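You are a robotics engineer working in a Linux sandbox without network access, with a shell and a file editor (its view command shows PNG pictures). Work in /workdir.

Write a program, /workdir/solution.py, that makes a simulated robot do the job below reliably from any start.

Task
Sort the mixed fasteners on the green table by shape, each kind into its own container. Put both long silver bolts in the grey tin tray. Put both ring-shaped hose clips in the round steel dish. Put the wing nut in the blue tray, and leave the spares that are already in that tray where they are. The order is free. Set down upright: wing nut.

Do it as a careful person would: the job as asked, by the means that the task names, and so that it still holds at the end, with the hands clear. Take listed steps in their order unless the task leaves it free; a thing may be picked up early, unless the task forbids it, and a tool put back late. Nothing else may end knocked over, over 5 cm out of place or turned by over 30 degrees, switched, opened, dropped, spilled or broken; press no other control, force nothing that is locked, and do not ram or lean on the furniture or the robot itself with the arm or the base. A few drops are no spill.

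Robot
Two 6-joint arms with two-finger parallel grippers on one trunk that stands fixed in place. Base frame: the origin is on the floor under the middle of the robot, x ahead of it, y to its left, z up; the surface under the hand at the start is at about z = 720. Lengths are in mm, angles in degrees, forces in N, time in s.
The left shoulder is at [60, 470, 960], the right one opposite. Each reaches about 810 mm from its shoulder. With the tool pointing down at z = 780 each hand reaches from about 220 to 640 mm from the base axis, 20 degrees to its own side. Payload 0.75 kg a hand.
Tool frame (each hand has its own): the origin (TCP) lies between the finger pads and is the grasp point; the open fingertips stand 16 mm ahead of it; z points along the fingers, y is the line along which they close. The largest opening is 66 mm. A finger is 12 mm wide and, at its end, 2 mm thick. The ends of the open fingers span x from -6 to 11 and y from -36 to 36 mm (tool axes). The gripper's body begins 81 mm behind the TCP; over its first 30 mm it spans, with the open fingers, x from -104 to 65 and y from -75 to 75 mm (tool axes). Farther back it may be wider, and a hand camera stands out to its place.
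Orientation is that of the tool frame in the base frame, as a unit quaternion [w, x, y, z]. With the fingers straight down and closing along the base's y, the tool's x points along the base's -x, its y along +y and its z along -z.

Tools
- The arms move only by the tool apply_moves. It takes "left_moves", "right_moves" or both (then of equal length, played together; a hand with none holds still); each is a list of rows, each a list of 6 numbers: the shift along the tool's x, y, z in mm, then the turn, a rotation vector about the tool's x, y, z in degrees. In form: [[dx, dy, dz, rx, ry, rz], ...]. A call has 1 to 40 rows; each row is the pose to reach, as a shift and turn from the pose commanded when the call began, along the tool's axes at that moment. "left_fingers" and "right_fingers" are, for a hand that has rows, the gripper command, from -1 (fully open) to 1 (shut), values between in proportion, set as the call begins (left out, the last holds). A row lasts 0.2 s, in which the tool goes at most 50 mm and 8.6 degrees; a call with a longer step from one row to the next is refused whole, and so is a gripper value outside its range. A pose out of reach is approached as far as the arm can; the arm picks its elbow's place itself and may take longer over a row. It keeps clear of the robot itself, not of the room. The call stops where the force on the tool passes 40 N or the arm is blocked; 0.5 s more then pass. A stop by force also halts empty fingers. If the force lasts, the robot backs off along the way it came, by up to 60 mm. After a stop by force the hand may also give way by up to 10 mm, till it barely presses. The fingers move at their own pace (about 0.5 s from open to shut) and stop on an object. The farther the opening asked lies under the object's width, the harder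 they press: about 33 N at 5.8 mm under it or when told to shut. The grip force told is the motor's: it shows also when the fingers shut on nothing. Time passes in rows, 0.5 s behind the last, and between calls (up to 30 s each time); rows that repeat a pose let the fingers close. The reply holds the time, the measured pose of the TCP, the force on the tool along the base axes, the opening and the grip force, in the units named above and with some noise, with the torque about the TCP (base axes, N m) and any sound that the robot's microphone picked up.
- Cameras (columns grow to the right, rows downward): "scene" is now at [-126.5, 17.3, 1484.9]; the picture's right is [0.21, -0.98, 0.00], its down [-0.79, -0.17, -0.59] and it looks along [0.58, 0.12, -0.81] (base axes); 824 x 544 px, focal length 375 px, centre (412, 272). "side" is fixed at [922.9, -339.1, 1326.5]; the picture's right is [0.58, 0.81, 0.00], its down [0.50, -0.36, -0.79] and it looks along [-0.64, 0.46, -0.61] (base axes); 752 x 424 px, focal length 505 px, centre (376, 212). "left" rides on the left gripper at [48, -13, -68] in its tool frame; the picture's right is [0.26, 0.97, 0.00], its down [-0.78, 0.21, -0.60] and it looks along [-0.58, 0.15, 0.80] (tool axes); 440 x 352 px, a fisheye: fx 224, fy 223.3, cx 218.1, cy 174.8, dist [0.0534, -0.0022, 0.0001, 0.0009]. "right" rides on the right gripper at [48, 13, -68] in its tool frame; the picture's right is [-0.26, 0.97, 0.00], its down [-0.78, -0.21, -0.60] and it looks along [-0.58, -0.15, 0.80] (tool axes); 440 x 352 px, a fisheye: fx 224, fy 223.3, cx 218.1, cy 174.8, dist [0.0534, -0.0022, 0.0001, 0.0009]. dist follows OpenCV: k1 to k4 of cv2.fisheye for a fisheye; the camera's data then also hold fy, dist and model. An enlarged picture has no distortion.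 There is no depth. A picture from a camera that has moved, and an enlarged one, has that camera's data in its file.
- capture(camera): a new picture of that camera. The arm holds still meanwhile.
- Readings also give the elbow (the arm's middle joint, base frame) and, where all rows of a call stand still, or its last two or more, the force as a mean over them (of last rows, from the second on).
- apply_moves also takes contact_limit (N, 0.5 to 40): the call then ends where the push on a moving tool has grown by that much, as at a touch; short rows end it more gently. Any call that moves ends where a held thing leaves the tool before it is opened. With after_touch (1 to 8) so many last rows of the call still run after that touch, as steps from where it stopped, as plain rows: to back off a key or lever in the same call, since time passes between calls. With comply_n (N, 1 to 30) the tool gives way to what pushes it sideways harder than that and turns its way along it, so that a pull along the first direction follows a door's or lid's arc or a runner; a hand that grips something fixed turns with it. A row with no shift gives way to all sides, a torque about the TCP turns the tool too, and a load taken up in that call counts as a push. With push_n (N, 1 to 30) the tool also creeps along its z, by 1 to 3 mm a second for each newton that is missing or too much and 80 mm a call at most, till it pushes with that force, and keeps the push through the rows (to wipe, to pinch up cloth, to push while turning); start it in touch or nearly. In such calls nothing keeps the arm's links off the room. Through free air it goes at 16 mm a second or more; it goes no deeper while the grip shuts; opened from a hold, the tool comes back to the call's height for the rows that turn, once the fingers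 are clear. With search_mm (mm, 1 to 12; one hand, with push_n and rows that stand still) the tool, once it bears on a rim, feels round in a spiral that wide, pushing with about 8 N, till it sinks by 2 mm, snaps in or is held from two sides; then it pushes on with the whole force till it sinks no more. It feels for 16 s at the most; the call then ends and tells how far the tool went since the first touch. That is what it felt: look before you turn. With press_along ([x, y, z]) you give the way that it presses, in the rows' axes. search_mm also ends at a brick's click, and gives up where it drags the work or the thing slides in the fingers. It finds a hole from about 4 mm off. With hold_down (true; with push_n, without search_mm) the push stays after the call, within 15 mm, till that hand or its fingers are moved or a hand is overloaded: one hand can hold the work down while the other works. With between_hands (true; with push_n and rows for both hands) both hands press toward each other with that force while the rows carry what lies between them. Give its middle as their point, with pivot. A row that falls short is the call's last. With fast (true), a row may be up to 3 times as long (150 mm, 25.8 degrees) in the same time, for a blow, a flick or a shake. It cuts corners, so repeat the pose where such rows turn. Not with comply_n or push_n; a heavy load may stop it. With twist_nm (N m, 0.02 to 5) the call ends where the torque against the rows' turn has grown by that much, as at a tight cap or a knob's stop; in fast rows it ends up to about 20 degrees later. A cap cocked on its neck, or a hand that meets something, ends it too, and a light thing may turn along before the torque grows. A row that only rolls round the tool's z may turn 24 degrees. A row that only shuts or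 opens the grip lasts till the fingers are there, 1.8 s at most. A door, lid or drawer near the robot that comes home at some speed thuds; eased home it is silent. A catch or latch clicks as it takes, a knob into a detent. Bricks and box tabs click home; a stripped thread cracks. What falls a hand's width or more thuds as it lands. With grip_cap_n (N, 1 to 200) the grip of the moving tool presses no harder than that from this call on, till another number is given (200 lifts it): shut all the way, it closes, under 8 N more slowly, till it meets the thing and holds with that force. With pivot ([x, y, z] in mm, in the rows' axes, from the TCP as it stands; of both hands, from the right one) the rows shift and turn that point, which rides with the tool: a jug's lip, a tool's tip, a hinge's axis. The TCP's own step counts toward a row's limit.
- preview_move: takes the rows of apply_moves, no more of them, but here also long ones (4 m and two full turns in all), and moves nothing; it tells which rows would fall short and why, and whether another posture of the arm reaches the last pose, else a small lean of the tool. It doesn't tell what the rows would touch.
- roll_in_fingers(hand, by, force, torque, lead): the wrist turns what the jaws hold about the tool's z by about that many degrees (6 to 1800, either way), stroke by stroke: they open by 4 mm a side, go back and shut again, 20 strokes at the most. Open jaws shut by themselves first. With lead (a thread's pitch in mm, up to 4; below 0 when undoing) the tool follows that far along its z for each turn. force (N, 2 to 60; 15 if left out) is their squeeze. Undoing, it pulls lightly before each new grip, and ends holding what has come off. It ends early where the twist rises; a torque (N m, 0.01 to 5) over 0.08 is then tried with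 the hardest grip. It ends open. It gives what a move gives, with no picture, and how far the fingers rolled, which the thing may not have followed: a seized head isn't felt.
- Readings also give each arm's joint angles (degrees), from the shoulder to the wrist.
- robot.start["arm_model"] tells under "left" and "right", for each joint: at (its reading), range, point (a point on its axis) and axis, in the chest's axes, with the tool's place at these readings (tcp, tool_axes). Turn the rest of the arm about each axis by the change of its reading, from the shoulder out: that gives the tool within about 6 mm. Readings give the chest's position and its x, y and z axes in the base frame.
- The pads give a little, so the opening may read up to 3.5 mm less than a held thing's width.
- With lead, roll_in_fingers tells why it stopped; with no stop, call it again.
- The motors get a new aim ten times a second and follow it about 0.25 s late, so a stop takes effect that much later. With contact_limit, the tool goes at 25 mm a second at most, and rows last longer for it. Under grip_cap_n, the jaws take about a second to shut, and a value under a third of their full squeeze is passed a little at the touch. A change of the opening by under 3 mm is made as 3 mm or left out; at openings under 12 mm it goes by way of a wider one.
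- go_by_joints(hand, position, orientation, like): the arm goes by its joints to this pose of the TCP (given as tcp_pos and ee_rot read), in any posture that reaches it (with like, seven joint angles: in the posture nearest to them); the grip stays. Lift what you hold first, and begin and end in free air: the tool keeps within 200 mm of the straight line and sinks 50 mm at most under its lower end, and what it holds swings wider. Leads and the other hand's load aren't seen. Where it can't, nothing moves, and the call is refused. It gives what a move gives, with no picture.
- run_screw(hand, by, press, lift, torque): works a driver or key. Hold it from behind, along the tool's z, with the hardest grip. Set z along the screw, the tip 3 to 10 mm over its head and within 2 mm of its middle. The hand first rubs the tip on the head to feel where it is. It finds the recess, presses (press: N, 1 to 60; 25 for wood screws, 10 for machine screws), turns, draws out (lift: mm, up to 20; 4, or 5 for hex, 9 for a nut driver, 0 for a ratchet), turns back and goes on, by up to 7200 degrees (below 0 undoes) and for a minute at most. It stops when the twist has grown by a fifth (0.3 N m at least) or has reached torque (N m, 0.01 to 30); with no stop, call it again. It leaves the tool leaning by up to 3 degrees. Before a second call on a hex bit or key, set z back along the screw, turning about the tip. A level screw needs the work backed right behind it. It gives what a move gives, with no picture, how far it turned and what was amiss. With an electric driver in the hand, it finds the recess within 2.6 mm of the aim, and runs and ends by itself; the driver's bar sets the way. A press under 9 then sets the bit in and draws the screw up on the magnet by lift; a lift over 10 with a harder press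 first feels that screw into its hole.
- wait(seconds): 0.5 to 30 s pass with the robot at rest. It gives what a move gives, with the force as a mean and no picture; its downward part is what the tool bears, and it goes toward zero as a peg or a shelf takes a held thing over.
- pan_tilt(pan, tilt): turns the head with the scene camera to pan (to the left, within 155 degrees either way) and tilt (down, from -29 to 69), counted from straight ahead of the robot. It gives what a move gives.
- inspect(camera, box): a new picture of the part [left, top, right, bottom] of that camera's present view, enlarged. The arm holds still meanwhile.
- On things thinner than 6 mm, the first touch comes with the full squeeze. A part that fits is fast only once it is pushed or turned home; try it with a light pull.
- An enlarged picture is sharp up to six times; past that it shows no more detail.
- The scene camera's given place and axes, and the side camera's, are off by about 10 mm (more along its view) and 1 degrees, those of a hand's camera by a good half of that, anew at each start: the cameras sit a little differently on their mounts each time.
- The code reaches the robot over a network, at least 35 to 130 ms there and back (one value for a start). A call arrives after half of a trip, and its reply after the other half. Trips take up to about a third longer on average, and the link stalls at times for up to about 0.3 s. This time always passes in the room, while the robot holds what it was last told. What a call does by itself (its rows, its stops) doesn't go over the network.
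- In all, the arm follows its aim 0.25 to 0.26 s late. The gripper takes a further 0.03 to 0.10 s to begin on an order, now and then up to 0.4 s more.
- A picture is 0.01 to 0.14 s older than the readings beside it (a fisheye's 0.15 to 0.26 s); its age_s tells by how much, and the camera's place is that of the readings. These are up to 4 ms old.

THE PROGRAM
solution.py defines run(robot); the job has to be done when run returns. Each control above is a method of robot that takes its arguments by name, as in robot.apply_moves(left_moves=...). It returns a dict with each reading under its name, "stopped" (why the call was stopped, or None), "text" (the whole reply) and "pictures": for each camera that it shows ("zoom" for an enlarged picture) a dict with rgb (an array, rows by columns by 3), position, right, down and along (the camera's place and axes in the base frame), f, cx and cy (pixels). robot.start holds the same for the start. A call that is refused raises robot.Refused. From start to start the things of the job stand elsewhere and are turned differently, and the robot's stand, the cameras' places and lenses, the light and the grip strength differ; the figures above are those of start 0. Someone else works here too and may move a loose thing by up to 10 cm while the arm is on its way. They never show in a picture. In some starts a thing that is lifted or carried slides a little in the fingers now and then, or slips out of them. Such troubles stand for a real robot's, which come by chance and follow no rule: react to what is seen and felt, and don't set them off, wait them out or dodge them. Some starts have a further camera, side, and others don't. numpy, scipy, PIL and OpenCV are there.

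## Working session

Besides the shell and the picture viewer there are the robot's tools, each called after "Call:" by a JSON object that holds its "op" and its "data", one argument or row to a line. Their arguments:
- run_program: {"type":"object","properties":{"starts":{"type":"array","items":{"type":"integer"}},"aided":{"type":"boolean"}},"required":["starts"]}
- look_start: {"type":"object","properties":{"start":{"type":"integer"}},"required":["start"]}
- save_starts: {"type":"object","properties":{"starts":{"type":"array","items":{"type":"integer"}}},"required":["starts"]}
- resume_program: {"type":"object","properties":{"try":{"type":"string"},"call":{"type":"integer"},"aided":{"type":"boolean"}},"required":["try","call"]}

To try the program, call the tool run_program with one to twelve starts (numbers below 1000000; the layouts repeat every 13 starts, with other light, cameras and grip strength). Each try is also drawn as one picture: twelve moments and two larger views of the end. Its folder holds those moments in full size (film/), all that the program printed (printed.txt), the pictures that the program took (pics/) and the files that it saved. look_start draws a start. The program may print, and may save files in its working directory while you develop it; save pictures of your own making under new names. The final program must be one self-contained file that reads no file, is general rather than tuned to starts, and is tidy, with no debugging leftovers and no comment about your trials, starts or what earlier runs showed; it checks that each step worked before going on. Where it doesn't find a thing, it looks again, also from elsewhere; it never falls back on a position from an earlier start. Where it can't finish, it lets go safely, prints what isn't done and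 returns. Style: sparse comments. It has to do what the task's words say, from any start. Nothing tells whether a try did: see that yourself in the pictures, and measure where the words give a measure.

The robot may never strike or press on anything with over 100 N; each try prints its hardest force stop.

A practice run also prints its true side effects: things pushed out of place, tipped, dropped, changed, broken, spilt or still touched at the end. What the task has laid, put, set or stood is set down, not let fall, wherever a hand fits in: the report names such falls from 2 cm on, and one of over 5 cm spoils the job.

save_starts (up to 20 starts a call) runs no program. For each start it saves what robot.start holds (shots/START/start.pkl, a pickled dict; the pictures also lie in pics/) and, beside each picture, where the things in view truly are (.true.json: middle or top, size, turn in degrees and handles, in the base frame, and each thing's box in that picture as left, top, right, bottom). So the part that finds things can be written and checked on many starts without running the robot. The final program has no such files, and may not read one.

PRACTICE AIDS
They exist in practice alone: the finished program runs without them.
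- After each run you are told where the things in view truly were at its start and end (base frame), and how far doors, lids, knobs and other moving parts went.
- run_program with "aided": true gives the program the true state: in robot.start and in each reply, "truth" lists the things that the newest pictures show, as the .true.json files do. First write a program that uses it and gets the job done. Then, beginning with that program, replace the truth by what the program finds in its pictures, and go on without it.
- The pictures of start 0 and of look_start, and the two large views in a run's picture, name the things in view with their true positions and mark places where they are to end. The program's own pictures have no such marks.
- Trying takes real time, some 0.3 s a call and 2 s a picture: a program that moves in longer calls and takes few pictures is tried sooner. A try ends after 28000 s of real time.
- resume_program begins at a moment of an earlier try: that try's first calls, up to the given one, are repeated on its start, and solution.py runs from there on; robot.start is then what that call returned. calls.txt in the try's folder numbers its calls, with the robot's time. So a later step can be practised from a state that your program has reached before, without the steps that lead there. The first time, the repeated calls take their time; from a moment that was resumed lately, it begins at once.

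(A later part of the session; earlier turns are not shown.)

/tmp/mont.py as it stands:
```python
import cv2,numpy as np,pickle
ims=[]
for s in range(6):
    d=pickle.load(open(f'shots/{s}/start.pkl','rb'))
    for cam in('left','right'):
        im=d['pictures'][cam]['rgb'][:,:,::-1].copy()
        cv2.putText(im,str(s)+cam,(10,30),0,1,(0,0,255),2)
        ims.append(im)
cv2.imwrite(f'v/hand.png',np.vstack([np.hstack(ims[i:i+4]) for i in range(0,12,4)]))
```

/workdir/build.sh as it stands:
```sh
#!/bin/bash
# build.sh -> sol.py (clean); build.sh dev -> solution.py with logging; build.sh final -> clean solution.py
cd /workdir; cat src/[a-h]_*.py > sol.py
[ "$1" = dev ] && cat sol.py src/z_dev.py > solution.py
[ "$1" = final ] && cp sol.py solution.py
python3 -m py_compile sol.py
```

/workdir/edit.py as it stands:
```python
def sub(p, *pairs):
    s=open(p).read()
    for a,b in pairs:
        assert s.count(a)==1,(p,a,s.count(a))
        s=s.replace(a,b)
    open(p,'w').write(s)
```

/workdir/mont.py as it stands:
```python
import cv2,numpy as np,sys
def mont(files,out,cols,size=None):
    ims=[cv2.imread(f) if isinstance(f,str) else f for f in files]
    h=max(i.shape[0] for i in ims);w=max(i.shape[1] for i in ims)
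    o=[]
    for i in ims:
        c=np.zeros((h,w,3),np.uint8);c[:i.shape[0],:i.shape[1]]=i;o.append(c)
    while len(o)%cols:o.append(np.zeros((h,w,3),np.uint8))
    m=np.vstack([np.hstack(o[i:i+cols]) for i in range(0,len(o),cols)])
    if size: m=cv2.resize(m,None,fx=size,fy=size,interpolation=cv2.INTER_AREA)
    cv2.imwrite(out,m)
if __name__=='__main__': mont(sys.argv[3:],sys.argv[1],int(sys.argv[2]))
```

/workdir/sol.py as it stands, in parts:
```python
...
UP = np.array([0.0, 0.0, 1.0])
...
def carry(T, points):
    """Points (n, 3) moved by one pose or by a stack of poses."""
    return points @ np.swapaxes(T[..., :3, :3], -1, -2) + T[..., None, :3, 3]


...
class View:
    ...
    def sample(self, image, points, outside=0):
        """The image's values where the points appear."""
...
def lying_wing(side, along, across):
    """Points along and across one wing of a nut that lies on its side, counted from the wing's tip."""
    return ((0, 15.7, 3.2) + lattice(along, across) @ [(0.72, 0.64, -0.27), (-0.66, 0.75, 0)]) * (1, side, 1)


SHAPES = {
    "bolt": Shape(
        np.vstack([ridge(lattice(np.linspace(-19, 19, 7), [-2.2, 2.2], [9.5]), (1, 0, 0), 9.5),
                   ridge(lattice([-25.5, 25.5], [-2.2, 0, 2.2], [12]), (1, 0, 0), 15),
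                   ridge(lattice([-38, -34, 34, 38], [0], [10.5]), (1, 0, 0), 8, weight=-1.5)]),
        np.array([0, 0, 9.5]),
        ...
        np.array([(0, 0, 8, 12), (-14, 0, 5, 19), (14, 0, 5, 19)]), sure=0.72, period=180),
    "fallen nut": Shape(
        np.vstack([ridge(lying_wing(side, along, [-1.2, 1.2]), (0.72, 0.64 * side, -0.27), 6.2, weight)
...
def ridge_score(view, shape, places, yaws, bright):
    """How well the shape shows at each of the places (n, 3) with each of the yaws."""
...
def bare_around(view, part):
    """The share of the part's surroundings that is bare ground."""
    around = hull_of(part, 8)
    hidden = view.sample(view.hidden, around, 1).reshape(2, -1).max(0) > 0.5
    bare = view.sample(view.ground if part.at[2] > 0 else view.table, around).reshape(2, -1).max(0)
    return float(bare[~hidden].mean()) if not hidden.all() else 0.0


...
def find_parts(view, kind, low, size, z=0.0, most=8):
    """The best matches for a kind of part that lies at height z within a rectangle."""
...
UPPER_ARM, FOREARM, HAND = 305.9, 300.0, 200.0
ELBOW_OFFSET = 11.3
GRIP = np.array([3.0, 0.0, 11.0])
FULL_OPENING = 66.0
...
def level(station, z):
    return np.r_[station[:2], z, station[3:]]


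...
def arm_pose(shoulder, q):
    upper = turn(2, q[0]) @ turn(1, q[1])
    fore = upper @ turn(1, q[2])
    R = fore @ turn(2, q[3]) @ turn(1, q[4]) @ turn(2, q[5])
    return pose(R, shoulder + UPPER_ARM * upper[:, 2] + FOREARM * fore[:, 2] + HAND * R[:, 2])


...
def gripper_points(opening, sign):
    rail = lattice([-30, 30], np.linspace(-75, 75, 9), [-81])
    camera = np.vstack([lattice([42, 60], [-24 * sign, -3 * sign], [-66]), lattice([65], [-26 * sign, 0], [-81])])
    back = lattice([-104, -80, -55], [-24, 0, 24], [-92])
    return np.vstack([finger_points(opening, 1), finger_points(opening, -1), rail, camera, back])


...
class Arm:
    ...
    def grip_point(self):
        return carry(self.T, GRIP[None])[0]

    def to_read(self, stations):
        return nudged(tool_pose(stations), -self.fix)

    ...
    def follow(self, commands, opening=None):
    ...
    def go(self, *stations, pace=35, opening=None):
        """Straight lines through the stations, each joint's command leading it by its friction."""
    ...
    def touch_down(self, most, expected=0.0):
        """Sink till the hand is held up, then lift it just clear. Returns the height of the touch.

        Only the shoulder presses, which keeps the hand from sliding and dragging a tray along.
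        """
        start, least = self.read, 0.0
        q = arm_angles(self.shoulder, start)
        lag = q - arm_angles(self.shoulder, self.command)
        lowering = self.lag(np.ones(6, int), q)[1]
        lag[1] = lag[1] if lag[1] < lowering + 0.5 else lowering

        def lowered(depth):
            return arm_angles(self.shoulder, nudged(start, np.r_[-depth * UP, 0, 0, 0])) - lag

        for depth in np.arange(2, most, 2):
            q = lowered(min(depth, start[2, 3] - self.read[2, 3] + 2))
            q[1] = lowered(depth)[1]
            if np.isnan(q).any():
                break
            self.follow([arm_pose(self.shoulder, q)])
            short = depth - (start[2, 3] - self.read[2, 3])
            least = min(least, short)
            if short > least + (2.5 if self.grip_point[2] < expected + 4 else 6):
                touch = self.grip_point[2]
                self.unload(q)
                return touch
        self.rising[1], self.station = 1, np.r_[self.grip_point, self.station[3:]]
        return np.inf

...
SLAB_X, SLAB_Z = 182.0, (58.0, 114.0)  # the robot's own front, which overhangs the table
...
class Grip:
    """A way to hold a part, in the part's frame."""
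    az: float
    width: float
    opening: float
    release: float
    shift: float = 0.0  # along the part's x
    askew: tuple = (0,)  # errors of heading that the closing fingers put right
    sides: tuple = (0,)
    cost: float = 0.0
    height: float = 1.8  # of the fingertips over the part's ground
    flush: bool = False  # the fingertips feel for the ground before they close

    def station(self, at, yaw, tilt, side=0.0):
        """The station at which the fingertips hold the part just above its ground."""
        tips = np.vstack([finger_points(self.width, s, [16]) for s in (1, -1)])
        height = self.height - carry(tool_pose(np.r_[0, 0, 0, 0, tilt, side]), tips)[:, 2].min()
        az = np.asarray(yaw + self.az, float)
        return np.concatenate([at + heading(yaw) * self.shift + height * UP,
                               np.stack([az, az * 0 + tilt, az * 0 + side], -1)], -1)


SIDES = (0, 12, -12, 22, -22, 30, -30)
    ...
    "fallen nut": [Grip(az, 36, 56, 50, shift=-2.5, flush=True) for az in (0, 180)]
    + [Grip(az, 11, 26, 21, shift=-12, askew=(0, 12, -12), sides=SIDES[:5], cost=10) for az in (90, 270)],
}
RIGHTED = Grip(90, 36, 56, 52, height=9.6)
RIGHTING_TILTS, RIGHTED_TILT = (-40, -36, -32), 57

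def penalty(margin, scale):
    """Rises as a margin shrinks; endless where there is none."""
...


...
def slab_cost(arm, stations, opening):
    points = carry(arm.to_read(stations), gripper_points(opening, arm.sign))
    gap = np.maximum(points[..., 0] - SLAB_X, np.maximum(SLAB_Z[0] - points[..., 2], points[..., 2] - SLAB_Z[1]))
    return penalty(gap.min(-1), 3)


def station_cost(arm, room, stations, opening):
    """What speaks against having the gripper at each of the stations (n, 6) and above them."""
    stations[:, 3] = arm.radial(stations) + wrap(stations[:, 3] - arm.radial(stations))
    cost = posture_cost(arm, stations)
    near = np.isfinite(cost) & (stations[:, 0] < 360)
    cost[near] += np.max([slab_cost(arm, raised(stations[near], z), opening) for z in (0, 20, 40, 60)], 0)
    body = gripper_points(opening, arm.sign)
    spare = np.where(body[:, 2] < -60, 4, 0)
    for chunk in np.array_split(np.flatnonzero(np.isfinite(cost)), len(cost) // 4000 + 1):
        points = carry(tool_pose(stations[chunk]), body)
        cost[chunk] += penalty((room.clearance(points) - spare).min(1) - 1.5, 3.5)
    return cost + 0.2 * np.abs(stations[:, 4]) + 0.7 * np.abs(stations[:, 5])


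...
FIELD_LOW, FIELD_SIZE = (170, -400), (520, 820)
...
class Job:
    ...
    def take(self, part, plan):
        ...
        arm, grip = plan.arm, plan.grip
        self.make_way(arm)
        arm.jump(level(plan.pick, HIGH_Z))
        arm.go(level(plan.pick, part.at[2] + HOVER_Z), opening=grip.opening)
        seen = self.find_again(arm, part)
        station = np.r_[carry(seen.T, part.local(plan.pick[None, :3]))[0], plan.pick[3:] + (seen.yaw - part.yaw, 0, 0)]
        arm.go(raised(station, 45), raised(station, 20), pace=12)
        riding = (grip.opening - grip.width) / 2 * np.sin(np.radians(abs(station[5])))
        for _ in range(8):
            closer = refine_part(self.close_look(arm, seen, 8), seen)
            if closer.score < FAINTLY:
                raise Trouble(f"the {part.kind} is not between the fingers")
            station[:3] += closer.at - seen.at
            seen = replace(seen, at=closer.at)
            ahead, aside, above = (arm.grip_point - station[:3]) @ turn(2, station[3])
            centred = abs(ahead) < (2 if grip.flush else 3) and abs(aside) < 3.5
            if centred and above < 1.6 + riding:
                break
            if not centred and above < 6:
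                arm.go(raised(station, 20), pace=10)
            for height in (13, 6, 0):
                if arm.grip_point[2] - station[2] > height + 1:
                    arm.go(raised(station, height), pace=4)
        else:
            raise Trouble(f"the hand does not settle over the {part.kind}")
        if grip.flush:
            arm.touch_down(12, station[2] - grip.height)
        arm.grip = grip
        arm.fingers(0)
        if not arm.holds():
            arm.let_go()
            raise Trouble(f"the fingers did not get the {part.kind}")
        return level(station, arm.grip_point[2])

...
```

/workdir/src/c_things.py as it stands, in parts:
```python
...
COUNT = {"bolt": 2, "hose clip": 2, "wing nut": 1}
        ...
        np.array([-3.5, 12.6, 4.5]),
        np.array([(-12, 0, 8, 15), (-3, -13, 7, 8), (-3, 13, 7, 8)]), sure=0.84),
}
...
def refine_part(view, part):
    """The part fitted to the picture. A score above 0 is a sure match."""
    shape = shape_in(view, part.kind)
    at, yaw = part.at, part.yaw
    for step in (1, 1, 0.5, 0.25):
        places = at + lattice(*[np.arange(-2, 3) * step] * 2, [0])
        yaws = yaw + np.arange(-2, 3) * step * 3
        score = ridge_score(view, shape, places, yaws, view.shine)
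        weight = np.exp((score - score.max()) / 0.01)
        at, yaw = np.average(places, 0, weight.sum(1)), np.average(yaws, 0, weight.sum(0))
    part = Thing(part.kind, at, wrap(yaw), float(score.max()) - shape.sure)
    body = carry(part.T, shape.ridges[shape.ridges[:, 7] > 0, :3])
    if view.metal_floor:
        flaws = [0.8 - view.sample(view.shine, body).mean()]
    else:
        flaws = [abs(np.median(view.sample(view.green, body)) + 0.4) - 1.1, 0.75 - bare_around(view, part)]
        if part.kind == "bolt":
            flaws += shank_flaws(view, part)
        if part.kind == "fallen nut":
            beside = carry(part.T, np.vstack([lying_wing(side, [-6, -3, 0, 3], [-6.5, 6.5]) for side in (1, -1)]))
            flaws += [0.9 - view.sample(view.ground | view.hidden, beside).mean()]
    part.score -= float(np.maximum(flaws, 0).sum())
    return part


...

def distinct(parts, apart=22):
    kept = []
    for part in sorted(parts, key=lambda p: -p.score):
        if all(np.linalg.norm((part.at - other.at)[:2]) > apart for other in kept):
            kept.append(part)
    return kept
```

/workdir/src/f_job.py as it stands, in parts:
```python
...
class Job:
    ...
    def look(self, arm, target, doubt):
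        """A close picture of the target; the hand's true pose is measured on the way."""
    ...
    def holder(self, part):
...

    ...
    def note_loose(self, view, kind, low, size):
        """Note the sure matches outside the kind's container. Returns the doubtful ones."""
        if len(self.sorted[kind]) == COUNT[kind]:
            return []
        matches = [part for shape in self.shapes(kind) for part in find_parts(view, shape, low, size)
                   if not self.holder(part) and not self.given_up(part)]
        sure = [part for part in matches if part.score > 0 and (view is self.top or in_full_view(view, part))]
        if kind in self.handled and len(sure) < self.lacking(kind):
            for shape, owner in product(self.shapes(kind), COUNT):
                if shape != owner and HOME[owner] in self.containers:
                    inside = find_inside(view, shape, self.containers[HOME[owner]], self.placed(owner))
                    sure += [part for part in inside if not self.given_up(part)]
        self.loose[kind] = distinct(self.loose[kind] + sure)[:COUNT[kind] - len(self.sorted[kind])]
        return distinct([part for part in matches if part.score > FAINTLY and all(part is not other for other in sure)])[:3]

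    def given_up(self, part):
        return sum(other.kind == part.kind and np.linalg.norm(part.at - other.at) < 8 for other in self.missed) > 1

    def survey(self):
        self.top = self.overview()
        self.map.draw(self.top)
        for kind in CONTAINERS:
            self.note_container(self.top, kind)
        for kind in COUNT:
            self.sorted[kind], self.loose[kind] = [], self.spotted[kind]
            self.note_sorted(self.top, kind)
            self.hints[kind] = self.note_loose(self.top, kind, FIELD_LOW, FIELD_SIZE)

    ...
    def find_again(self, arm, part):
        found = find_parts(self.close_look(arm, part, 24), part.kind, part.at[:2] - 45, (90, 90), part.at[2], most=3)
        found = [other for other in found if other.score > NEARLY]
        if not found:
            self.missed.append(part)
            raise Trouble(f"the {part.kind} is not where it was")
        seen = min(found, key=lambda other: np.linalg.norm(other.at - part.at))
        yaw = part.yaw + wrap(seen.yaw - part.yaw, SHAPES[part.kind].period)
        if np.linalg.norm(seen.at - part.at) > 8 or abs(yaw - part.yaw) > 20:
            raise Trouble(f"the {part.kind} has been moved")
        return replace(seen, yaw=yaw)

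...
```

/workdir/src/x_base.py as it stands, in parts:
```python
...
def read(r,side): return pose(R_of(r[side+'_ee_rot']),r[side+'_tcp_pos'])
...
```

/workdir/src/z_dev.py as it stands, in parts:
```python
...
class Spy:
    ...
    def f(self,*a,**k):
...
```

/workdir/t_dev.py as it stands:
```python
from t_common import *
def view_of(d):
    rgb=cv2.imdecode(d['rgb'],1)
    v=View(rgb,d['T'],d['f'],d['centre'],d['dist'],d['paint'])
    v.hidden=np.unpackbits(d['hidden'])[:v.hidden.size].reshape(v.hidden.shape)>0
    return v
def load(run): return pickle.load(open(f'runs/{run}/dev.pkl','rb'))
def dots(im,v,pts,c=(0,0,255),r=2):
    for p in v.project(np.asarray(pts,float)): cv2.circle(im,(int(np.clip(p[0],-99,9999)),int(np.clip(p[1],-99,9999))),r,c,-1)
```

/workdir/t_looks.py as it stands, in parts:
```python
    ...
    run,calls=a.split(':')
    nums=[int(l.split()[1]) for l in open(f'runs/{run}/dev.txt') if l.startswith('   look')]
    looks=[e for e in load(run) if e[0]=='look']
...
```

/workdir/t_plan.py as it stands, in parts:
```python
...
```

View /workdir/v/a.png

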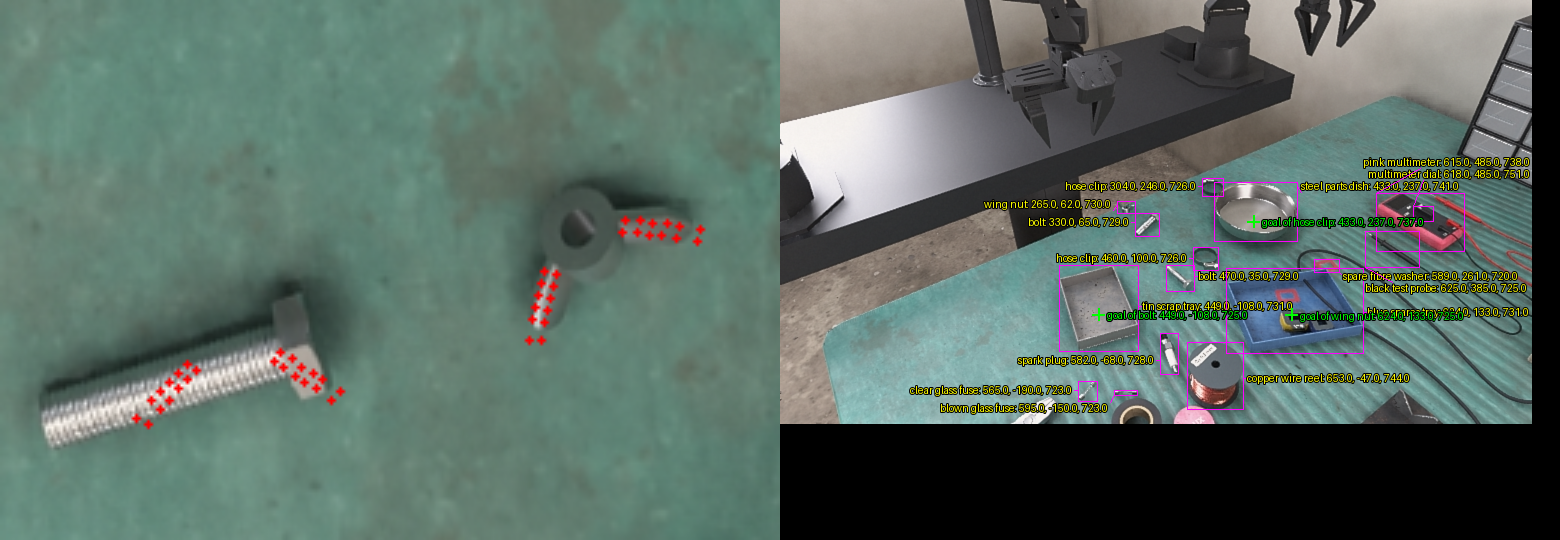

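```bash
cd /workdir && python3 - <<'E'
from edit import sub
sub('src/e_plan.py',
 ('''    points = carry(arm.to_read(stations), gripper_points(opening, arm.sign))
    gap = np.maximum(points[..., 0] - SLAB_X, np.maximum(SLAB_Z[0] - points[..., 2], points[..., 2] - SLAB_Z[1]))
    return penalty(gap.min(-1), 3)
''','''    points = carry(arm.to_read(stations), np.vstack([gripper_points(opening, arm.sign), -HAND * UP]))
    ahead, beyond = points[..., 0] - SLAB_X, np.maximum(SLAB_Z[0] - points[..., 2], points[..., 2] - SLAB_Z[1])
    wrist = np.hypot(np.maximum(ahead[..., -1], 0), np.maximum(beyond[..., -1], 0)) - WRIST_RADIUS
    return penalty(np.minimum(np.maximum(ahead, beyond).min(-1), wrist), 3)
'''),
 ('near = np.isfinite(cost) & (stations[:, 0] < 360)','near = np.isfinite(cost) & (stations[:, 0] < 460)'),
 ('RIGHTED = Grip(90, 36, 56, 52, height=9.6)','RIGHTED = Grip(90, 36, 56, 52, height=7)'),
 ('(-40, -36, -32), 57','(-40, -36, -32), 55'),
 ('sides=SIDES[:5], cost=10) for az','sides=SIDES[:5], cost=10, height=3) for az'),
 ('Grip(az, 11, 26, 21, shift=-12,','Grip(az, 10, 26, 21, shift=-12.5,'),
 ('the fingertips feel for the ground before they close','the fingertips rest on the ground as they close'))
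sub('src/d_arm.py',
 ('ELBOW_OFFSET = 11.3\n','ELBOW_OFFSET, WRIST_RADIUS = 11.3, 70.0\n'),
 ('''            self.follow([arm_pose(self.shoulder, q)])
            short = depth - (start[2, 3] - self.read[2, 3])
            least = min(least, short)
            if short > least + (2.5 if self.grip_point[2] < expected + 4 else 6):
''','''            before = self.read[2, 3]
            self.follow([arm_pose(self.shoulder, q)])
            short = depth - (start[2, 3] - self.read[2, 3])
            least = min(least, short)
            if before - self.read[2, 3] < 0.7 and short > least + (2.5 if self.grip_point[2] < expected + 4 else 6):
'''))
sub('src/f_job.py',
 ('        for _ in range(8):\n','        for attempt in range(8):\n'),
 ('above < 1.6 + riding:','above < 1.6 + riding + 0.3 * attempt:'),
 ('            arm.touch_down(12, station[2] - grip.height)\n','            arm.go(level(arm.station, min(station[2], arm.grip_point[2]) - 3), pace=2)\n'))
E
./build.sh; cat > /tmp/a.py <<'E'
import sys; sys.path.insert(0,'/workdir')
from t_dev import *
import sol,re
S=SHAPES['fallen nut']; out=[]
for run in ['021_start%d'%s for s in (39,41,42,43,44)]+['020_start33']:
    truth=[eval(l.split('truth')[1])[0] for l in open(f'runs/{run}/dev.txt') if l.startswith('   truth')]
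    T=[e for e in load(run) if e[0]=='top']
    for e,t in zip(T,truth):
        v=view_of(e[1]); 
        for p in find_parts(v,'fallen nut',FIELD_LOW,FIELD_SIZE,most=4):
            true=np.linalg.norm(p.at[:2]-t[0][:2])<36 and t[2]>50
            beside=carry(p.T,np.vstack([lying_wing(s,[-6,-3,0,3],[-6.5,6.5]) for s in (1,-1)]))
            share=v.sample(v.ground|v.hidden,beside).mean()
            raw=[float(ridge_score(v,replace(S,contrast=c),p.at[None],np.array([p.yaw]),v.shine)[0,0]) for c in (.3,.2)]
            wing=np.array([v.sample(v.table,carry(p.T,lying_wing(s,[-11,-8,-5,-2,1],[-1,1]))).mean() for s in (1,-1)])
            if p.score>-.2 or true: out.append((true,t[2],p.score,*raw,share,bare_around(v,p),wing.max()))
o=np.array(out,float); np.set_printoptions(precision=2)
print(o[o[:,0]>0][np.argsort(o[o[:,0]>0][:,2])][:22]); f=o[o[:,0]==0]; f=f[np.unique(f[:,3:6].round(1),axis=0,return_index=True)[1]]; print(f[np.argsort(-f[:,2])][:16])
E
python3 /tmp/a.py
```

```text
[[  1.   114.    -0.03   0.81   0.91   1.     1.     0.33]
 [  1.   114.    -0.03   0.81   0.91   1.     1.     0.29]
 [  1.   114.    -0.02   0.82   0.92   1.     1.     0.28]
 [  1.   114.    -0.01   0.83   0.9    1.     1.     0.61]
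 [  1.   114.     0.01   0.85   0.91   0.92   0.97   0.23]
 [  1.   114.     0.02   0.86   0.94   0.99   1.     0.24]
 [  1.   114.     0.06   0.9    0.95   1.     1.     0.15]
 [  1.   114.     0.07   0.91   0.97   1.     1.     0.2 ]
 [  1.   114.     0.08   0.92   0.97   1.     1.     0.12]
 [  1.   114.     0.11   0.95   0.99   1.     1.     0.19]
 [  1.    90.     0.12   0.95   0.96   1.     1.     0.  ]
 [  1.   114.     0.13   0.96   0.99   1.     0.97   0.  ]
 [  1.   114.     0.13   0.97   0.98   1.     1.     0.  ]
 [  1.   114.     0.13   0.97   0.98   1.     1.     0.02]
 [  1.   114.     0.13   0.97   0.99   1.     1.     0.02]
 [  1.   114.     0.14   0.98   1.     1.     0.92   0.  ]
 [  1.   114.     0.14   0.98   0.99   1.     1.     0.01]
 [  1.    90.     0.14   0.98   1.     0.98   0.99   0.  ]
 [  1.   114.     0.14   0.98   1.     1.     1.     0.04]
 [  1.   114.     0.14   0.98   1.     1.     1.     0.02]
 [  1.    90.     0.14   0.98   0.99   0.94   0.94   0.  ]
 [  1.   114.     0.15   0.99   1.     0.95   0.88   0.  ]]
[[  0.     0.     0.01   0.87   0.91   0.88   0.95   0.06]
 [  0.     0.    -0.03   0.82   0.86   0.88   0.94   0.2 ]
 [  0.     0.    -0.09   0.76   0.81   0.88   0.95   0.2 ]
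 [  0.     0.    -0.14   0.71   0.75   0.88   0.93   0.2 ]
 [  0.     0.    -0.15   0.69   0.75   1.     1.     0.43]
 [  0.   114.    -0.15   0.69   0.72   0.87   0.98   0.23]
 [  0.     0.    -0.16   0.68   0.74   1.     1.     0.43]
 [  0.     0.    -0.18   0.84   0.9    0.95   0.57   0.  ]
 [  0.     0.    -0.19   0.72   0.78   0.83   0.97   0.2 ]
 [  0.     0.    -0.19   0.63   0.67   1.     1.     0.55]]
```

```bash
cd /workdir && python3 - <<'E'
from edit import sub
sub('src/c_things.py',('sure=0.84)','sure=0.81, contrast=0.2)'),
 ('flaws += [0.9 - view.sample(view.ground | view.hidden, beside).mean()]','flaws += [2 * (0.95 - view.sample(view.ground | view.hidden, beside).mean())]'))
sub('src/f_job.py',
 ('''    def given_up(self, part):
        return sum(other.kind == part.kind and np.linalg.norm(part.at - other.at) < 8 for other in self.missed) > 1
''','''    def ruled_out(self, kind, part):
        """Whether the match lies on a part of another kind, or has twice failed a closer look."""
        others = [other for key in COUNT if key != kind for other in self.loose[key] if other.score > part.score]
        misses = [other for other in self.missed if other.kind == part.kind and distance(part, other) < 8]
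        return len(misses) > 1 or any(distance(part, other) < 20 for other in others)
'''),
 ('if not self.holder(part) and not self.given_up(part)]','if not self.holder(part) and not self.ruled_out(kind, part)]'),
 ('if not self.given_up(part)]','if not self.ruled_out(kind, part)]'),
 ('key=lambda other: np.linalg.norm(other.at - part.at))','key=lambda other: distance(other, part))'),
 ('if np.linalg.norm(seen.at - part.at) > 8','if distance(seen, part) > 8'),
 ('''        for kind in COUNT:
            self.sorted[kind], self.loose[kind] = [], self.spotted[kind]
''','''        self.sorted, self.loose = {kind: [] for kind in COUNT}, dict(self.spotted)
        for kind in COUNT:
'''))
sub('src/c_things.py',('''def distinct(parts, apart=22):''','''def distance(part, other):
    return np.linalg.norm((part.at - other.at)[:2])


def distinct(parts, apart=22):'''),
 ('if all(np.linalg.norm((part.at - other.at)[:2]) > apart for other in kept):','if all(distance(part, other) > apart for other in kept):'))
E
./build.sh dev; cat src/y_exp2.py >> solution.py; python3 t_plan.py | sed 's/array//g' | cut -c1-150
```

```text
[272.7  89.1   0. ] -52 0.7s ('left', 48, ([271.,  91.,   9., -52., -36.,   0.]), ([430., -80.,  14., -20.,  55.,   0.]), 'wing nut', ([64., 52.], dty
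[438.3 -19.1   0. ] -165 0.8s ('right', 96, ([450., -16.,   9., 105.,  10.,   0.]), ([380., -88.,   9.,  50.,  10.,   0.]), 'fallen nut', ([30., 30.],
[264.6 144.    0. ] 149 0.8s ('left', 84, ([267., 143.,   7., -31.,   0.,   0.]), ([372., 141.,   7.,  30.,   0.,   0.]), 'fallen nut', ([48., 30.], d
[429.9 118.8   0. ] 16 0.8s ('left', 77, ([427., 118.,   7.,  16.,   0.,   0.]), ([288., 182.,   7., -50.,   0.,   0.]), 'fallen nut', ([30., 30.], dt
[521.8 144.8   0. ] -179 0.7s ('left', 100, ([534., 145.,   8., -89.,   0.,   0.]), ([438., 170.,   8., -40.,   0.,   0.]), 'fallen nut', ([30., 30.],
[500.1 -89.9   0. ] 83 0.7s ('right', 93, ([500., -92.,   7.,  83.,   0.,   0.]), ([ 290., -122.,    7.,   80.,    0.,    0.]), 'fallen nut', ([64., 3
[309.2 159.    0. ] 15 0.9s ('left', 66, ([307., 158.,   9.,  15., -36.,   0.]), ([430., -80.,  14., -20.,  55.,   0.]), 'wing nut', ([64., 52.], dtyp
[343.9  26.8   0. ] -170 0.7s ('left', 57, ([ 346.,   27.,    9., -170.,  -36.,    0.]), ([ 290., -100.,   14., -120.,   55.,    0.]), 'wing nut', ([6
[294.8 101.2   0. ] 53 0.9s ('left', 87, ([ 293.,   99.,    7., -127.,    0.,    0.]), ([ 309.,   38.,    7., -120.,    0.,    0.]), 'fallen nut', ([3
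[432.3  15.1   0. ] 179 0.8s ('left', 58, ([ 435.,   15.,    9., -181.,  -40.,    0.]), ([ 290., -100.,   14., -120.,   55.,    0.]), 'wing nut', ([64
[534.6 105.7   0. ] 54 1.0s ('left', 92, ([527.,  96.,   9., -36.,  10.,   0.]), ([442.,  90.,   9., -40.,  10.,   0.]), 'fallen nut', ([34., 30.], dt
[585  90   2] 0 0.7s None
[585  90   2] 45 0.9s ('left', 135, ([576.,  81.,  11., -45.,  18.,   0.]), ([442.,  90.,   9., -40.,  18.,   0.]), 'fallen nut', ([34., 30.], dtype=f
[585  90   2] 90 0.9s ('left', 146, ([585.,  78.,  12., -12.,  29.,   0.]), ([ 278., -100.,   10.,  -90.,   29.,    0.]), 'fallen nut', ([64., 30.], d
[585  90   2] 135 0.8s ('left', 157, ([ 594.,   81.,   12., -123.,    0.,   22.]), ([438., 170.,   8., -40.,   0.,   0.]), 'fallen nut', ([36., 30.], 
[585  90   2] 180 0.8s ('left', 168, ([598.,  90.,  13.,  90., -20., -12.]), ([338.,  96.,  10., -70., -20.,   0.]), 'fallen nut', ([36., 30.], dtype=
232.86
```

Call:
{"op": "run_program", "data": {
  "starts": [39,41,42,43,45,47],
  "aided": true
}}

```text
start 39: the program ran to its end; ended at 114 s after 97 calls; force stops 0; side effects: none; picture: runs/022_start39/film.png
truly, at the start (base frame, mm): bolt middle [330.0, 65.0, 729.0], turned -72.0 degrees; tin scrap tray middle [449.0, -108.0, 731.0], turned -15.0 degrees; bolt middle [470.0, 35.0, 729.0], turned -180.0 degrees; hose clip middle [304.0, 246.0, 726.0], turned -118.0 degrees; steel parts dish middle [433.0, 237.0, 741.0], turned 89.0 degrees; hose clip middle [460.0, 100.0, 726.0], turned 66.0 degrees; wing nut middle [265.0, 62.0, 730.0], turned -146.0 degrees; blue spares tray middle [624.0, 133.0, 731.0], turned -114.0 degrees; spark plug middle [582.0, -67.0, 728.0], turned 160.0 degrees; clear glass fuse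 middle [565.0, -190.0, 723.0], turned 110.0 degrees; blown glass fuse middle [595.0, -150.0, 723.0], turned 55.0 degrees; copper wire reel middle [653.0, -47.0, 744.0], turned 100.0 degrees; spare fibre washer middle [589.0, 261.0, 720.0], turned -106.0 degrees; insulating tape middle [645.0, -165.0, 729.0], turned 90.0 degrees; spare fibre washer middle [599.0, 154.0, 722.0], turned -121.0 degrees; solder reel middle [650.0, -230.0, 733.0], turned 120.0 degrees
truly, at the end (base frame, mm): bolt middle [330.0, 65.0, 729.0], turned -72.0 degrees; tin scrap tray middle [449.0, -108.0, 731.0], turned -15.0 degrees; bolt middle [470.0, 35.0, 729.0], turned -180.0 degrees; hose clip middle [304.0, 246.0, 726.0], turned -118.0 degrees; steel parts dish middle [433.0, 237.0, 741.0], turned 89.0 degrees; hose clip middle [460.0, 100.0, 726.0], turned 66.0 degrees; wing nut middle [593.0, 103.0, 732.0], turned -29.0 degrees; blue spares tray middle [624.0, 133.0, 731.0], turned -114.0 degrees; multimeter dial middle [618.0, 485.0, 751.0], turned to -0.0 degrees (shut -48.0, open 48.0); pliers middle [582.0, -317.0, 728.0], turned 102.0 degrees; pink multimeter middle [615.0, 485.0, 738.0], turned 90.0 degrees; spare fibre washer middle [589.0, 261.0, 720.0], turned -106.0 degrees; black test probe middle [625.0, 385.0, 725.0], turned -180.0 degrees
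truly, parts that move: multimeter dial turns from -48 (shut) to 48 (open) degrees: -0 at the start, -0 to -0 on the way, -0 at the end
the wing nut is not between the fingers
All parts are in their containers.

start 41: the program ran to its end; ended at 102 s after 85 calls; force stops 0; side effects: none; picture: runs/022_start41/film.png
truly, at the start (base frame, mm): bolt middle [273.0, 27.0, 729.0], turned -110.0 degrees; tin scrap tray middle [388.0, -118.0, 731.0], turned -164.0 degrees; bolt middle [490.0, 24.0, 729.0], turned -7.0 degrees; hose clip middle [353.0, 278.0, 726.0], turned 75.0 degrees; steel parts dish middle [526.0, 259.0, 744.0], turned -7.0 degrees; hose clip middle [429.0, 141.0, 726.0], turned 91.0 degrees; wing nut middle [324.0, 36.0, 730.0], turned -179.0 degrees; blue spares tray middle [595.0, 80.0, 731.0], turned 90.0 degrees; yellow spare coil middle [567.0, 79.0, 733.0], turned 84.0 degrees; blue spare coil middle [567.0, 25.0, 733.0], turned 98.0 degrees; spark plug middle [582.0, -67.0, 728.0], turned 160.0 degrees; clear glass fuse middle [565.0, -190.0, 723.0], turned 110.0 degrees; blown glass fuse middle [595.0, -150.0, 723.0], turned 55.0 degrees; black test probe middle [625.0, 385.0, 725.0], turned -180.0 degrees; spare fibre washer middle [626.0, 71.0, 722.0], turned 83.0 degrees; spare fibre washer middle [628.0, 25.0, 722.0], turned 95.0 degrees
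truly, at the end (base frame, mm): bolt middle [273.0, 27.0, 729.0], turned -110.0 degrees; tin scrap tray middle [388.0, -118.0, 731.0], turned -164.0 degrees; bolt middle [490.0, 24.0, 729.0], turned -7.0 degrees; hose clip middle [353.0, 278.0, 726.0], turned 75.0 degrees; steel parts dish middle [526.0, 259.0, 744.0], turned -7.0 degrees; hose clip middle [429.0, 141.0, 726.0], turned 91.0 degrees; wing nut middle [585.0, 122.0, 732.0], turned 159.0 degrees; blue spares tray middle [595.0, 80.0, 731.0], turned 90.0 degrees; multimeter dial middle [618.0, 485.0, 751.0], turned to -0.0 degrees (shut -48.0, open 48.0); pliers middle [582.0, -317.0, 728.0], turned 102.0 degrees; pink multimeter middle [615.0, 485.0, 738.0], turned 90.0 degrees; black test probe middle [625.0, 385.0, 725.0], turned -180.0 degrees
truly, parts that move: multimeter dial turns from -48 (shut) to 48 (open) degrees: -0 at the start, -0 to -0 on the way, -0 at the end
All parts are in their containers.

start 42: the program ran to its end; ended at 72 s after 56 calls; force stops 0; side effects: stock wing nut tipped; picture: runs/022_start42/film.png
truly, at the start (base frame, mm): bolt middle [268.0, -183.0, 729.0], turned -136.0 degrees; tin scrap tray middle [429.0, -291.0, 731.0], turned 92.0 degrees; bolt middle [397.0, -50.0, 729.0], turned -20.0 degrees; hose clip middle [300.0, 161.0, 726.0], turned 141.0 degrees; steel parts dish middle [435.0, 169.0, 741.0], turned 167.0 degrees; hose clip middle [280.0, 1.0, 726.0], turned 13.0 degrees; wing nut middle [234.0, -110.0, 730.0], turned -5.0 degrees; blue spares tray middle [601.0, -17.0, 731.0], turned 11.0 degrees; clear glass fuse middle [515.0, -290.0, 723.0], turned 110.0 degrees; blown glass fuse middle [545.0, -250.0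, 723.0], turned 55.0 degrees; spark plug middle [532.0, -168.0, 728.0], turned 160.0 degrees; insulating tape middle [595.0, -265.0, 729.0], turned 90.0 degrees; solder reel middle [600.0, -330.0, 733.0], turned 120.0 degrees; copper wire reel middle [603.0, -147.0, 744.0], turned 100.0 degrees; pliers middle [532.0, -418.0, 728.0], turned 102.0 degrees; flux pot lid middle [635.0, -205.0, 723.0], turned 90.0 degrees
truly, at the end (base frame, mm): bolt middle [268.0, -183.0, 729.0], turned -136.0 degrees; tin scrap tray middle [429.0, -291.0, 731.0], turned 92.0 degrees; bolt middle [397.0, -50.0, 729.0], turned -20.0 degrees; hose clip middle [300.0, 161.0, 726.0], turned 141.0 degrees; steel parts dish middle [435.0, 169.0, 741.0], turned 167.0 degrees; hose clip middle [280.0, 1.0, 726.0], turned 13.0 degrees; wing nut middle [237.0, -109.0, 726.0], turned -56.0 degrees; blue spares tray middle [601.0, -17.0, 731.0], turned 11.0 degrees; multimeter dial middle [568.0, 385.0, 751.0], turned to -0.0 degrees (shut -48.0, open 48.0); pink multimeter middle [565.0, 385.0, 738.0], turned 90.0 degrees; pliers middle [532.0, -418.0, 728.0], turned 102.0 degrees; clear glass fuse middle [515.0, -290.0, 723.0], turned 110.0 degrees; top left parts cabinet drawer middle [524.0, 761.0, 968.0], slid to 0.0 (shut 0.0, open 125.0); red test probe middle [575.0, 490.0, 725.0], turned 180.0 degrees; black test probe middle [575.0, 285.0, 725.0], turned -180.0 degrees; blown glass fuse middle [545.0, -250.0, 723.0], turned 55.0 degrees
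truly, parts that move: multimeter dial turns from -48 (shut) to 48 (open) degrees: -0 at the start, -0 to -0 on the way, -0 at the end; top left parts cabinet drawer slides from 0 (shut) to 125 (open) mm: 0 at the start, 0 to 0 on the way, 0 at the end; second left parts cabinet drawer slides from 0 (shut) to 125 (open) mm: 0 at the start, 0 to 0 on the way, 0 at the end
Not done: nut

start 43: the program ran to its end; ended at 123 s after 97 calls; force stops 0; side effects: none; picture: runs/022_start43/film.png
truly, at the start (base frame, mm): bolt middle [230.0, -33.0, 729.0], turned 87.0 degrees; tin scrap tray middle [354.0, -166.0, 731.0], turned 76.0 degrees; bolt middle [398.0, -45.0, 729.0], turned 129.0 degrees; hose clip middle [300.0, 168.0, 726.0], turned -100.0 degrees; steel parts dish middle [359.0, 308.0, 741.0], turned -65.0 degrees; hose clip middle [391.0, 49.0, 726.0], turned -52.0 degrees; wing nut middle [451.0, 113.0, 730.0], turned -85.0 degrees; blue spares tray middle [592.0, 82.0, 731.0], turned 10.0 degrees; clear glass fuse middle [515.0, -190.0, 723.0], turned 110.0 degrees; spark plug middle [532.0, -68.0, 728.0], turned 160.0 degrees; blown glass fuse middle [545.0, -150.0, 723.0], turned 55.0 degrees; insulating tape middle [595.0, -165.0, 729.0], turned 90.0 degrees; copper wire reel middle [603.0, -47.0, 744.0], turned 100.0 degrees; solder reel middle [600.0, -230.0, 733.0], turned 120.0 degrees; spare fibre washer middle [544.0, 40.0, 722.0], turned 15.0 degrees; flux pot lid middle [635.0, -105.0, 723.0], turned 90.0 degrees
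truly, at the end (base frame, mm): bolt middle [230.0, -33.0, 729.0], turned 87.0 degrees; tin scrap tray middle [354.0, -166.0, 731.0], turned 76.0 degrees; bolt middle [398.0, -45.0, 729.0], turned 129.0 degrees; hose clip middle [300.0, 168.0, 726.0], turned -100.0 degrees; steel parts dish middle [359.0, 308.0, 741.0], turned -65.0 degrees; hose clip middle [391.0, 49.0, 726.0], turned -52.0 degrees; wing nut middle [628.0, 60.0, 732.0], turned -37.0 degrees; blue spares tray middle [592.0, 82.0, 731.0], turned 10.0 degrees; multimeter dial middle [568.0, 485.0, 751.0], turned to -0.0 degrees (shut -48.0, open 48.0); pink multimeter middle [565.0, 485.0, 738.0], turned 90.0 degrees; pliers middle [532.0, -318.0, 728.0], turned 102.0 degrees; black test probe middle [575.0, 385.0, 725.0], turned -180.0 degrees; clear glass fuse middle [515.0, -190.0, 723.0], turned 110.0 degrees; red test probe middle [575.0, 590.0, 725.0], turned 180.0 degrees; solder reel middle [600.0, -230.0, 733.0], turned 120.0 degrees
truly, parts that move: multimeter dial turns from -48 (shut) to 48 (open) degrees: -0 at the start, -0 to -0 on the way, -0 at the end
All parts are in their containers.

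start 45: the program ran to its end; ended at 101 s after 84 calls; force stops 0; side effects: none; picture: runs/022_start45/film.png
truly, at the start (base frame, mm): bolt middle [320.0, -180.0, 729.0], turned 0.0 degrees; tin scrap tray middle [430.0, -130.0, 731.0], turned 90.0 degrees; bolt middle [333.0, 27.0, 729.0], turned -37.0 degrees; hose clip middle [297.0, 248.0, 726.0], turned 92.0 degrees; steel parts dish middle [418.0, 265.0, 741.0], turned 177.0 degrees; hose clip middle [412.0, 43.0, 726.0], turned 144.0 degrees; wing nut middle [359.0, -28.0, 730.0], turned -6.0 degrees; blue spares tray middle [616.0, 86.0, 731.0], turned 131.0 degrees; yellow spare coil middle [596.0, 67.0, 733.0], turned 125.0 degrees; black test probe middle [575.0, 335.0, 725.0], turned -180.0 degrees; spare fibre washer middle [645.0, 100.0, 722.0], turned 124.0 degrees; multimeter dial middle [568.0, 435.0, 751.0], turned to -0.0 degrees (shut -48.0, open 48.0); blue spare coil middle [631.0, 26.0, 733.0], turned 140.0 degrees; pink multimeter middle [565.0, 435.0, 738.0], turned 90.0 degrees; spare fibre washer middle [677.0, 67.0, 722.0], turned 136.0 degrees; spark plug middle [532.0, -118.0, 728.0], turned 160.0 degrees
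truly, at the end (base frame, mm): bolt middle [320.0, -180.0, 729.0], turned 0.0 degrees; tin scrap tray middle [430.0, -130.0, 731.0], turned 90.0 degrees; bolt middle [333.0, 27.0, 729.0], turned -37.0 degrees; hose clip middle [297.0, 248.0, 726.0], turned 92.0 degrees; steel parts dish middle [418.0, 265.0, 741.0], turned 177.0 degrees; hose clip middle [412.0, 43.0, 726.0], turned 144.0 degrees; wing nut middle [568.0, 105.0, 732.0], turned -50.0 degrees; blue spares tray middle [616.0, 86.0, 731.0], turned 131.0 degrees; multimeter dial middle [568.0, 435.0, 751.0], turned to -0.0 degrees (shut -48.0, open 48.0); pink multimeter middle [565.0, 435.0, 738.0], turned 90.0 degrees; pliers middle [532.0, -368.0, 728.0], turned 102.0 degrees; black test probe middle [575.0, 335.0, 725.0], turned -180.0 degrees; red test probe middle [575.0, 540.0, 725.0], turned 180.0 degrees; clear glass fuse middle [515.0, -240.0, 723.0], turned 110.0 degrees; top left parts cabinet drawer middle [524.0, 811.0, 968.0], slid to 0.0 (shut 0.0, open 125.0); solder reel middle [600.0, -280.0, 733.0], turned 120.0 degrees
truly, parts that move: multimeter dial turns from -48 (shut) to 48 (open) degrees: -0 at the start, -0 to -0 on the way, -0 at the end; top left parts cabinet drawer slides from 0 (shut) to 125 (open) mm: 0 at the start, 0 to 0 on the way, 0 at the end
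All parts are in their containers.

start 47: the program ran to its end; ended at 30 s after 24 calls; force stops 0; side effects: none; picture: runs/022_start47/film.png
truly, at the start (base frame, mm): bolt middle [319.0, -143.0, 729.0], turned 82.0 degrees; tin scrap tray middle [429.0, -202.0, 731.0], turned -177.0 degrees; bolt middle [420.0, -15.0, 729.0], turned -180.0 degrees; hose clip middle [338.0, 75.0, 726.0], turned -149.0 degrees; steel parts dish middle [398.0, 229.0, 741.0], turned -108.0 degrees; hose clip middle [423.0, 41.0, 726.0], turned 91.0 degrees; wing nut middle [246.0, 25.0, 730.0], turned -30.0 degrees; blue spares tray middle [597.0, 52.0, 731.0], turned 94.0 degrees; spark plug middle [532.0, -117.0, 728.0], turned 160.0 degrees; clear glass fuse middle [515.0, -240.0, 723.0], turned 110.0 degrees; blown glass fuse middle [545.0, -200.0, 723.0], turned 55.0 degrees; copper wire reel middle [603.0, -97.0, 744.0], turned 100.0 degrees; blue spare coil middle [573.0, -5.0, 733.0], turned 102.0 degrees; insulating tape middle [595.0, -215.0, 729.0], turned 90.0 degrees; yellow spare coil middle [569.0, 48.0, 733.0], turned 88.0 degrees; flux pot lid middle [635.0, -155.0, 723.0], turned 90.0 degrees
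truly, at the end (base frame, mm): bolt middle [319.0, -143.0, 729.0], turned 82.0 degrees; tin scrap tray middle [429.0, -202.0, 731.0], turned -177.0 degrees; bolt middle [420.0, -15.0, 729.0], turned -180.0 degrees; hose clip middle [338.0, 75.0, 726.0], turned -149.0 degrees; steel parts dish middle [398.0, 229.0, 741.0], turned -108.0 degrees; hose clip middle [423.0, 41.0, 726.0], turned 91.0 degrees; wing nut middle [246.0, 25.0, 730.0], turned -30.0 degrees; blue spares tray middle [597.0, 52.0, 731.0], turned 94.0 degrees; multimeter dial middle [568.0, 435.0, 751.0], turned to -0.0 degrees (shut -48.0, open 48.0); pliers middle [532.0, -367.0, 728.0], turned 102.0 degrees; pink multimeter middle [565.0, 435.0, 738.0], turned 90.0 degrees; clear glass fuse middle [515.0, -240.0, 723.0], turned 110.0 degrees; black test probe middle [575.0, 335.0, 725.0], turned -180.0 degrees; red test probe middle [575.0, 540.0, 725.0], turned -180.0 degrees; solder reel middle [600.0, -280.0, 733.0], turned 120.0 degrees; blown glass fuse middle [545.0, -200.0, 723.0], turned 55.0 degrees
truly, parts that move: multimeter dial turns from -48 (shut) to 48 (open) degrees: -0 at the start, -0 to -0 on the way, -0 at the end
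Not done: nut
CRASH s not recognise the table")
<run_path>.Trouble: the left hand's camera does not recognise the table
```

```bash
cd /workdir && ls runs/022_start47/pics; cut -c1-200 runs/022_start47/dev.txt | head; sed -n '/^spot/,$p' runs/022_start42/dev.txt | cut -c1-250; grep -B6 -A3 between runs/022_start39/dev.txt | cut -c1-160; python3 - <<'E'
import cv2,glob
from mont import mont
fs=sorted(glob.glob('runs/022_start47/pics/*left*.png'))[-4:]+sorted(glob.glob('runs/022_start47/pics/*zoom*.png'))[:2]
mont([cv2.resize(cv2.imread(f),(440,352)) for f in fs],'v/a.png',3)
E
```

```text
000_left.json
000_left.png
000_right.json
000_right.png
000_scene.json
000_scene.png
000_side.json
000_side.png
004_scene.json
004_scene.png
005_zoom.json
005_zoom.png
006_zoom.json
006_zoom.png
007_zoom.json
007_zoom.png
008_zoom.json
008_zoom.png
009_zoom.json
009_zoom.png
010_zoom.json
010_zoom.png
014_left.json
014_left.png
018_left.json
018_left.png
021_left.json
021_left.png
025_left.json
025_left.png
   fingers 66.0 ->66.1 [337.3 134.7 165.5]
   fingers 66.0 ->66.1 [328.9  63.4 144.5]
   fingers 66.0 ->66.1 [367.8 200.6 174.2]
   fingers 66.0 ->66.1 [320.9 151.3 119.9]
>> Not done: nut
Traceback (most recent call last):
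  File "solution.py", line 1634, in run
    try: _run(Spy(robot))
         ~~~~^^^^^^^^^^^^
  File "solution.py", line 1572, in run
spot [ 257.2 -105.    26.   145.3   34.    50. ] -138.89008099728
   fingers 21.4 ->21.4 [ 258.  -104.2   25.8]
survey 50 t64 [('bolt', ([ 288., -178.]), 0.15), ('bolt', ([418., -44.]), 0.12), ('hose', ([316., 163.]), 0.35), ('hose', ([298.,  11.]), 0.32), ('fall', ([604., -49.]), 0.01)] in [] [([ 449., -286.]), ([455., 175.]), ([622., -11.])]
   truth [([237.0, -109.0, 726.0], -56.0, 90)]
 searched [('bolt', ([ 288., -178.]), 0.15), ('bolt', ([418., -44.]), 0.12), ('hose', ([316., 163.]), 0.35), ('hose', ([298.,  11.]), 0.32), ('fall', ([604., -49.]), 0.01)] in []
survey 56 t64 [('bolt', ([ 289., -177.]), 0.15), ('bolt', ([418., -44.]), 0.12), ('hose', ([316., 163.]), 0.35), ('hose', ([298.,  11.]), 0.32), ('fall', ([604., -49.]), 0.01)] in [] [([ 449., -286.]), ([455., 175.]), ([622., -11.])]
   truth [([237.0, -109.0, 726.0], -56.0, 90)]
 searched [('bolt', ([ 289., -177.]), 0.15), ('bolt', ([418., -44.]), 0.12), ('hose', ([316., 163.]), 0.35), ('hose', ([298.,  11.]), 0.32), ('fall', ([604., -49.]), 0.01)] in []
>> Not done: nut
real 120
   fingers 21.5 ->21.8 [276.3  73.   28.2]
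survey 47 t56 [('bolt', ([479.,  41.]), 0.18), ('bolt', ([338.,  71.]), 0.18), ('hose', ([314., 250.]), 0.21), ('hose', ([462., 109.]), 0.16), ('wing', ([264., 
   truth [([257.0, 63.0, 730.0], -77.0, 0)]
 plan wing nut left 30 [264.  69.  10. -88.  18. -12.] [595. 118.  10. -30.  18.   0.] wing nut [36. 36.]
   look 50 z62 err [ 2.8 -1.7 -0.9] dfix [-1.  -0.4  0.6 -0.2 -0.7 -0.1] w30.7
   look 52 z30 err [3.  1.5 0.4] dfix [-0.5 -0.1 -0.9 -0.2 -0.1  0.1] w30.7
>> the wing nut is not between the fingers; looking again
survey 60 t71 [('bolt', ([479.,  41.]), 0.18), ('bolt', ([338.,  71.]), 0.18), ('hose', ([314., 250.]), 0.22), ('hose', ([462., 109.]), 0.16), ('wing', ([309., 
   truth [([301.0, -8.0, 730.0], -85.0, 0)]
 plan wing nut left 17 [309.  -1.   9. -84.  24.   0.] [602. 111.  11. -30.  24.   0.] wing nut [36. 36.]
```

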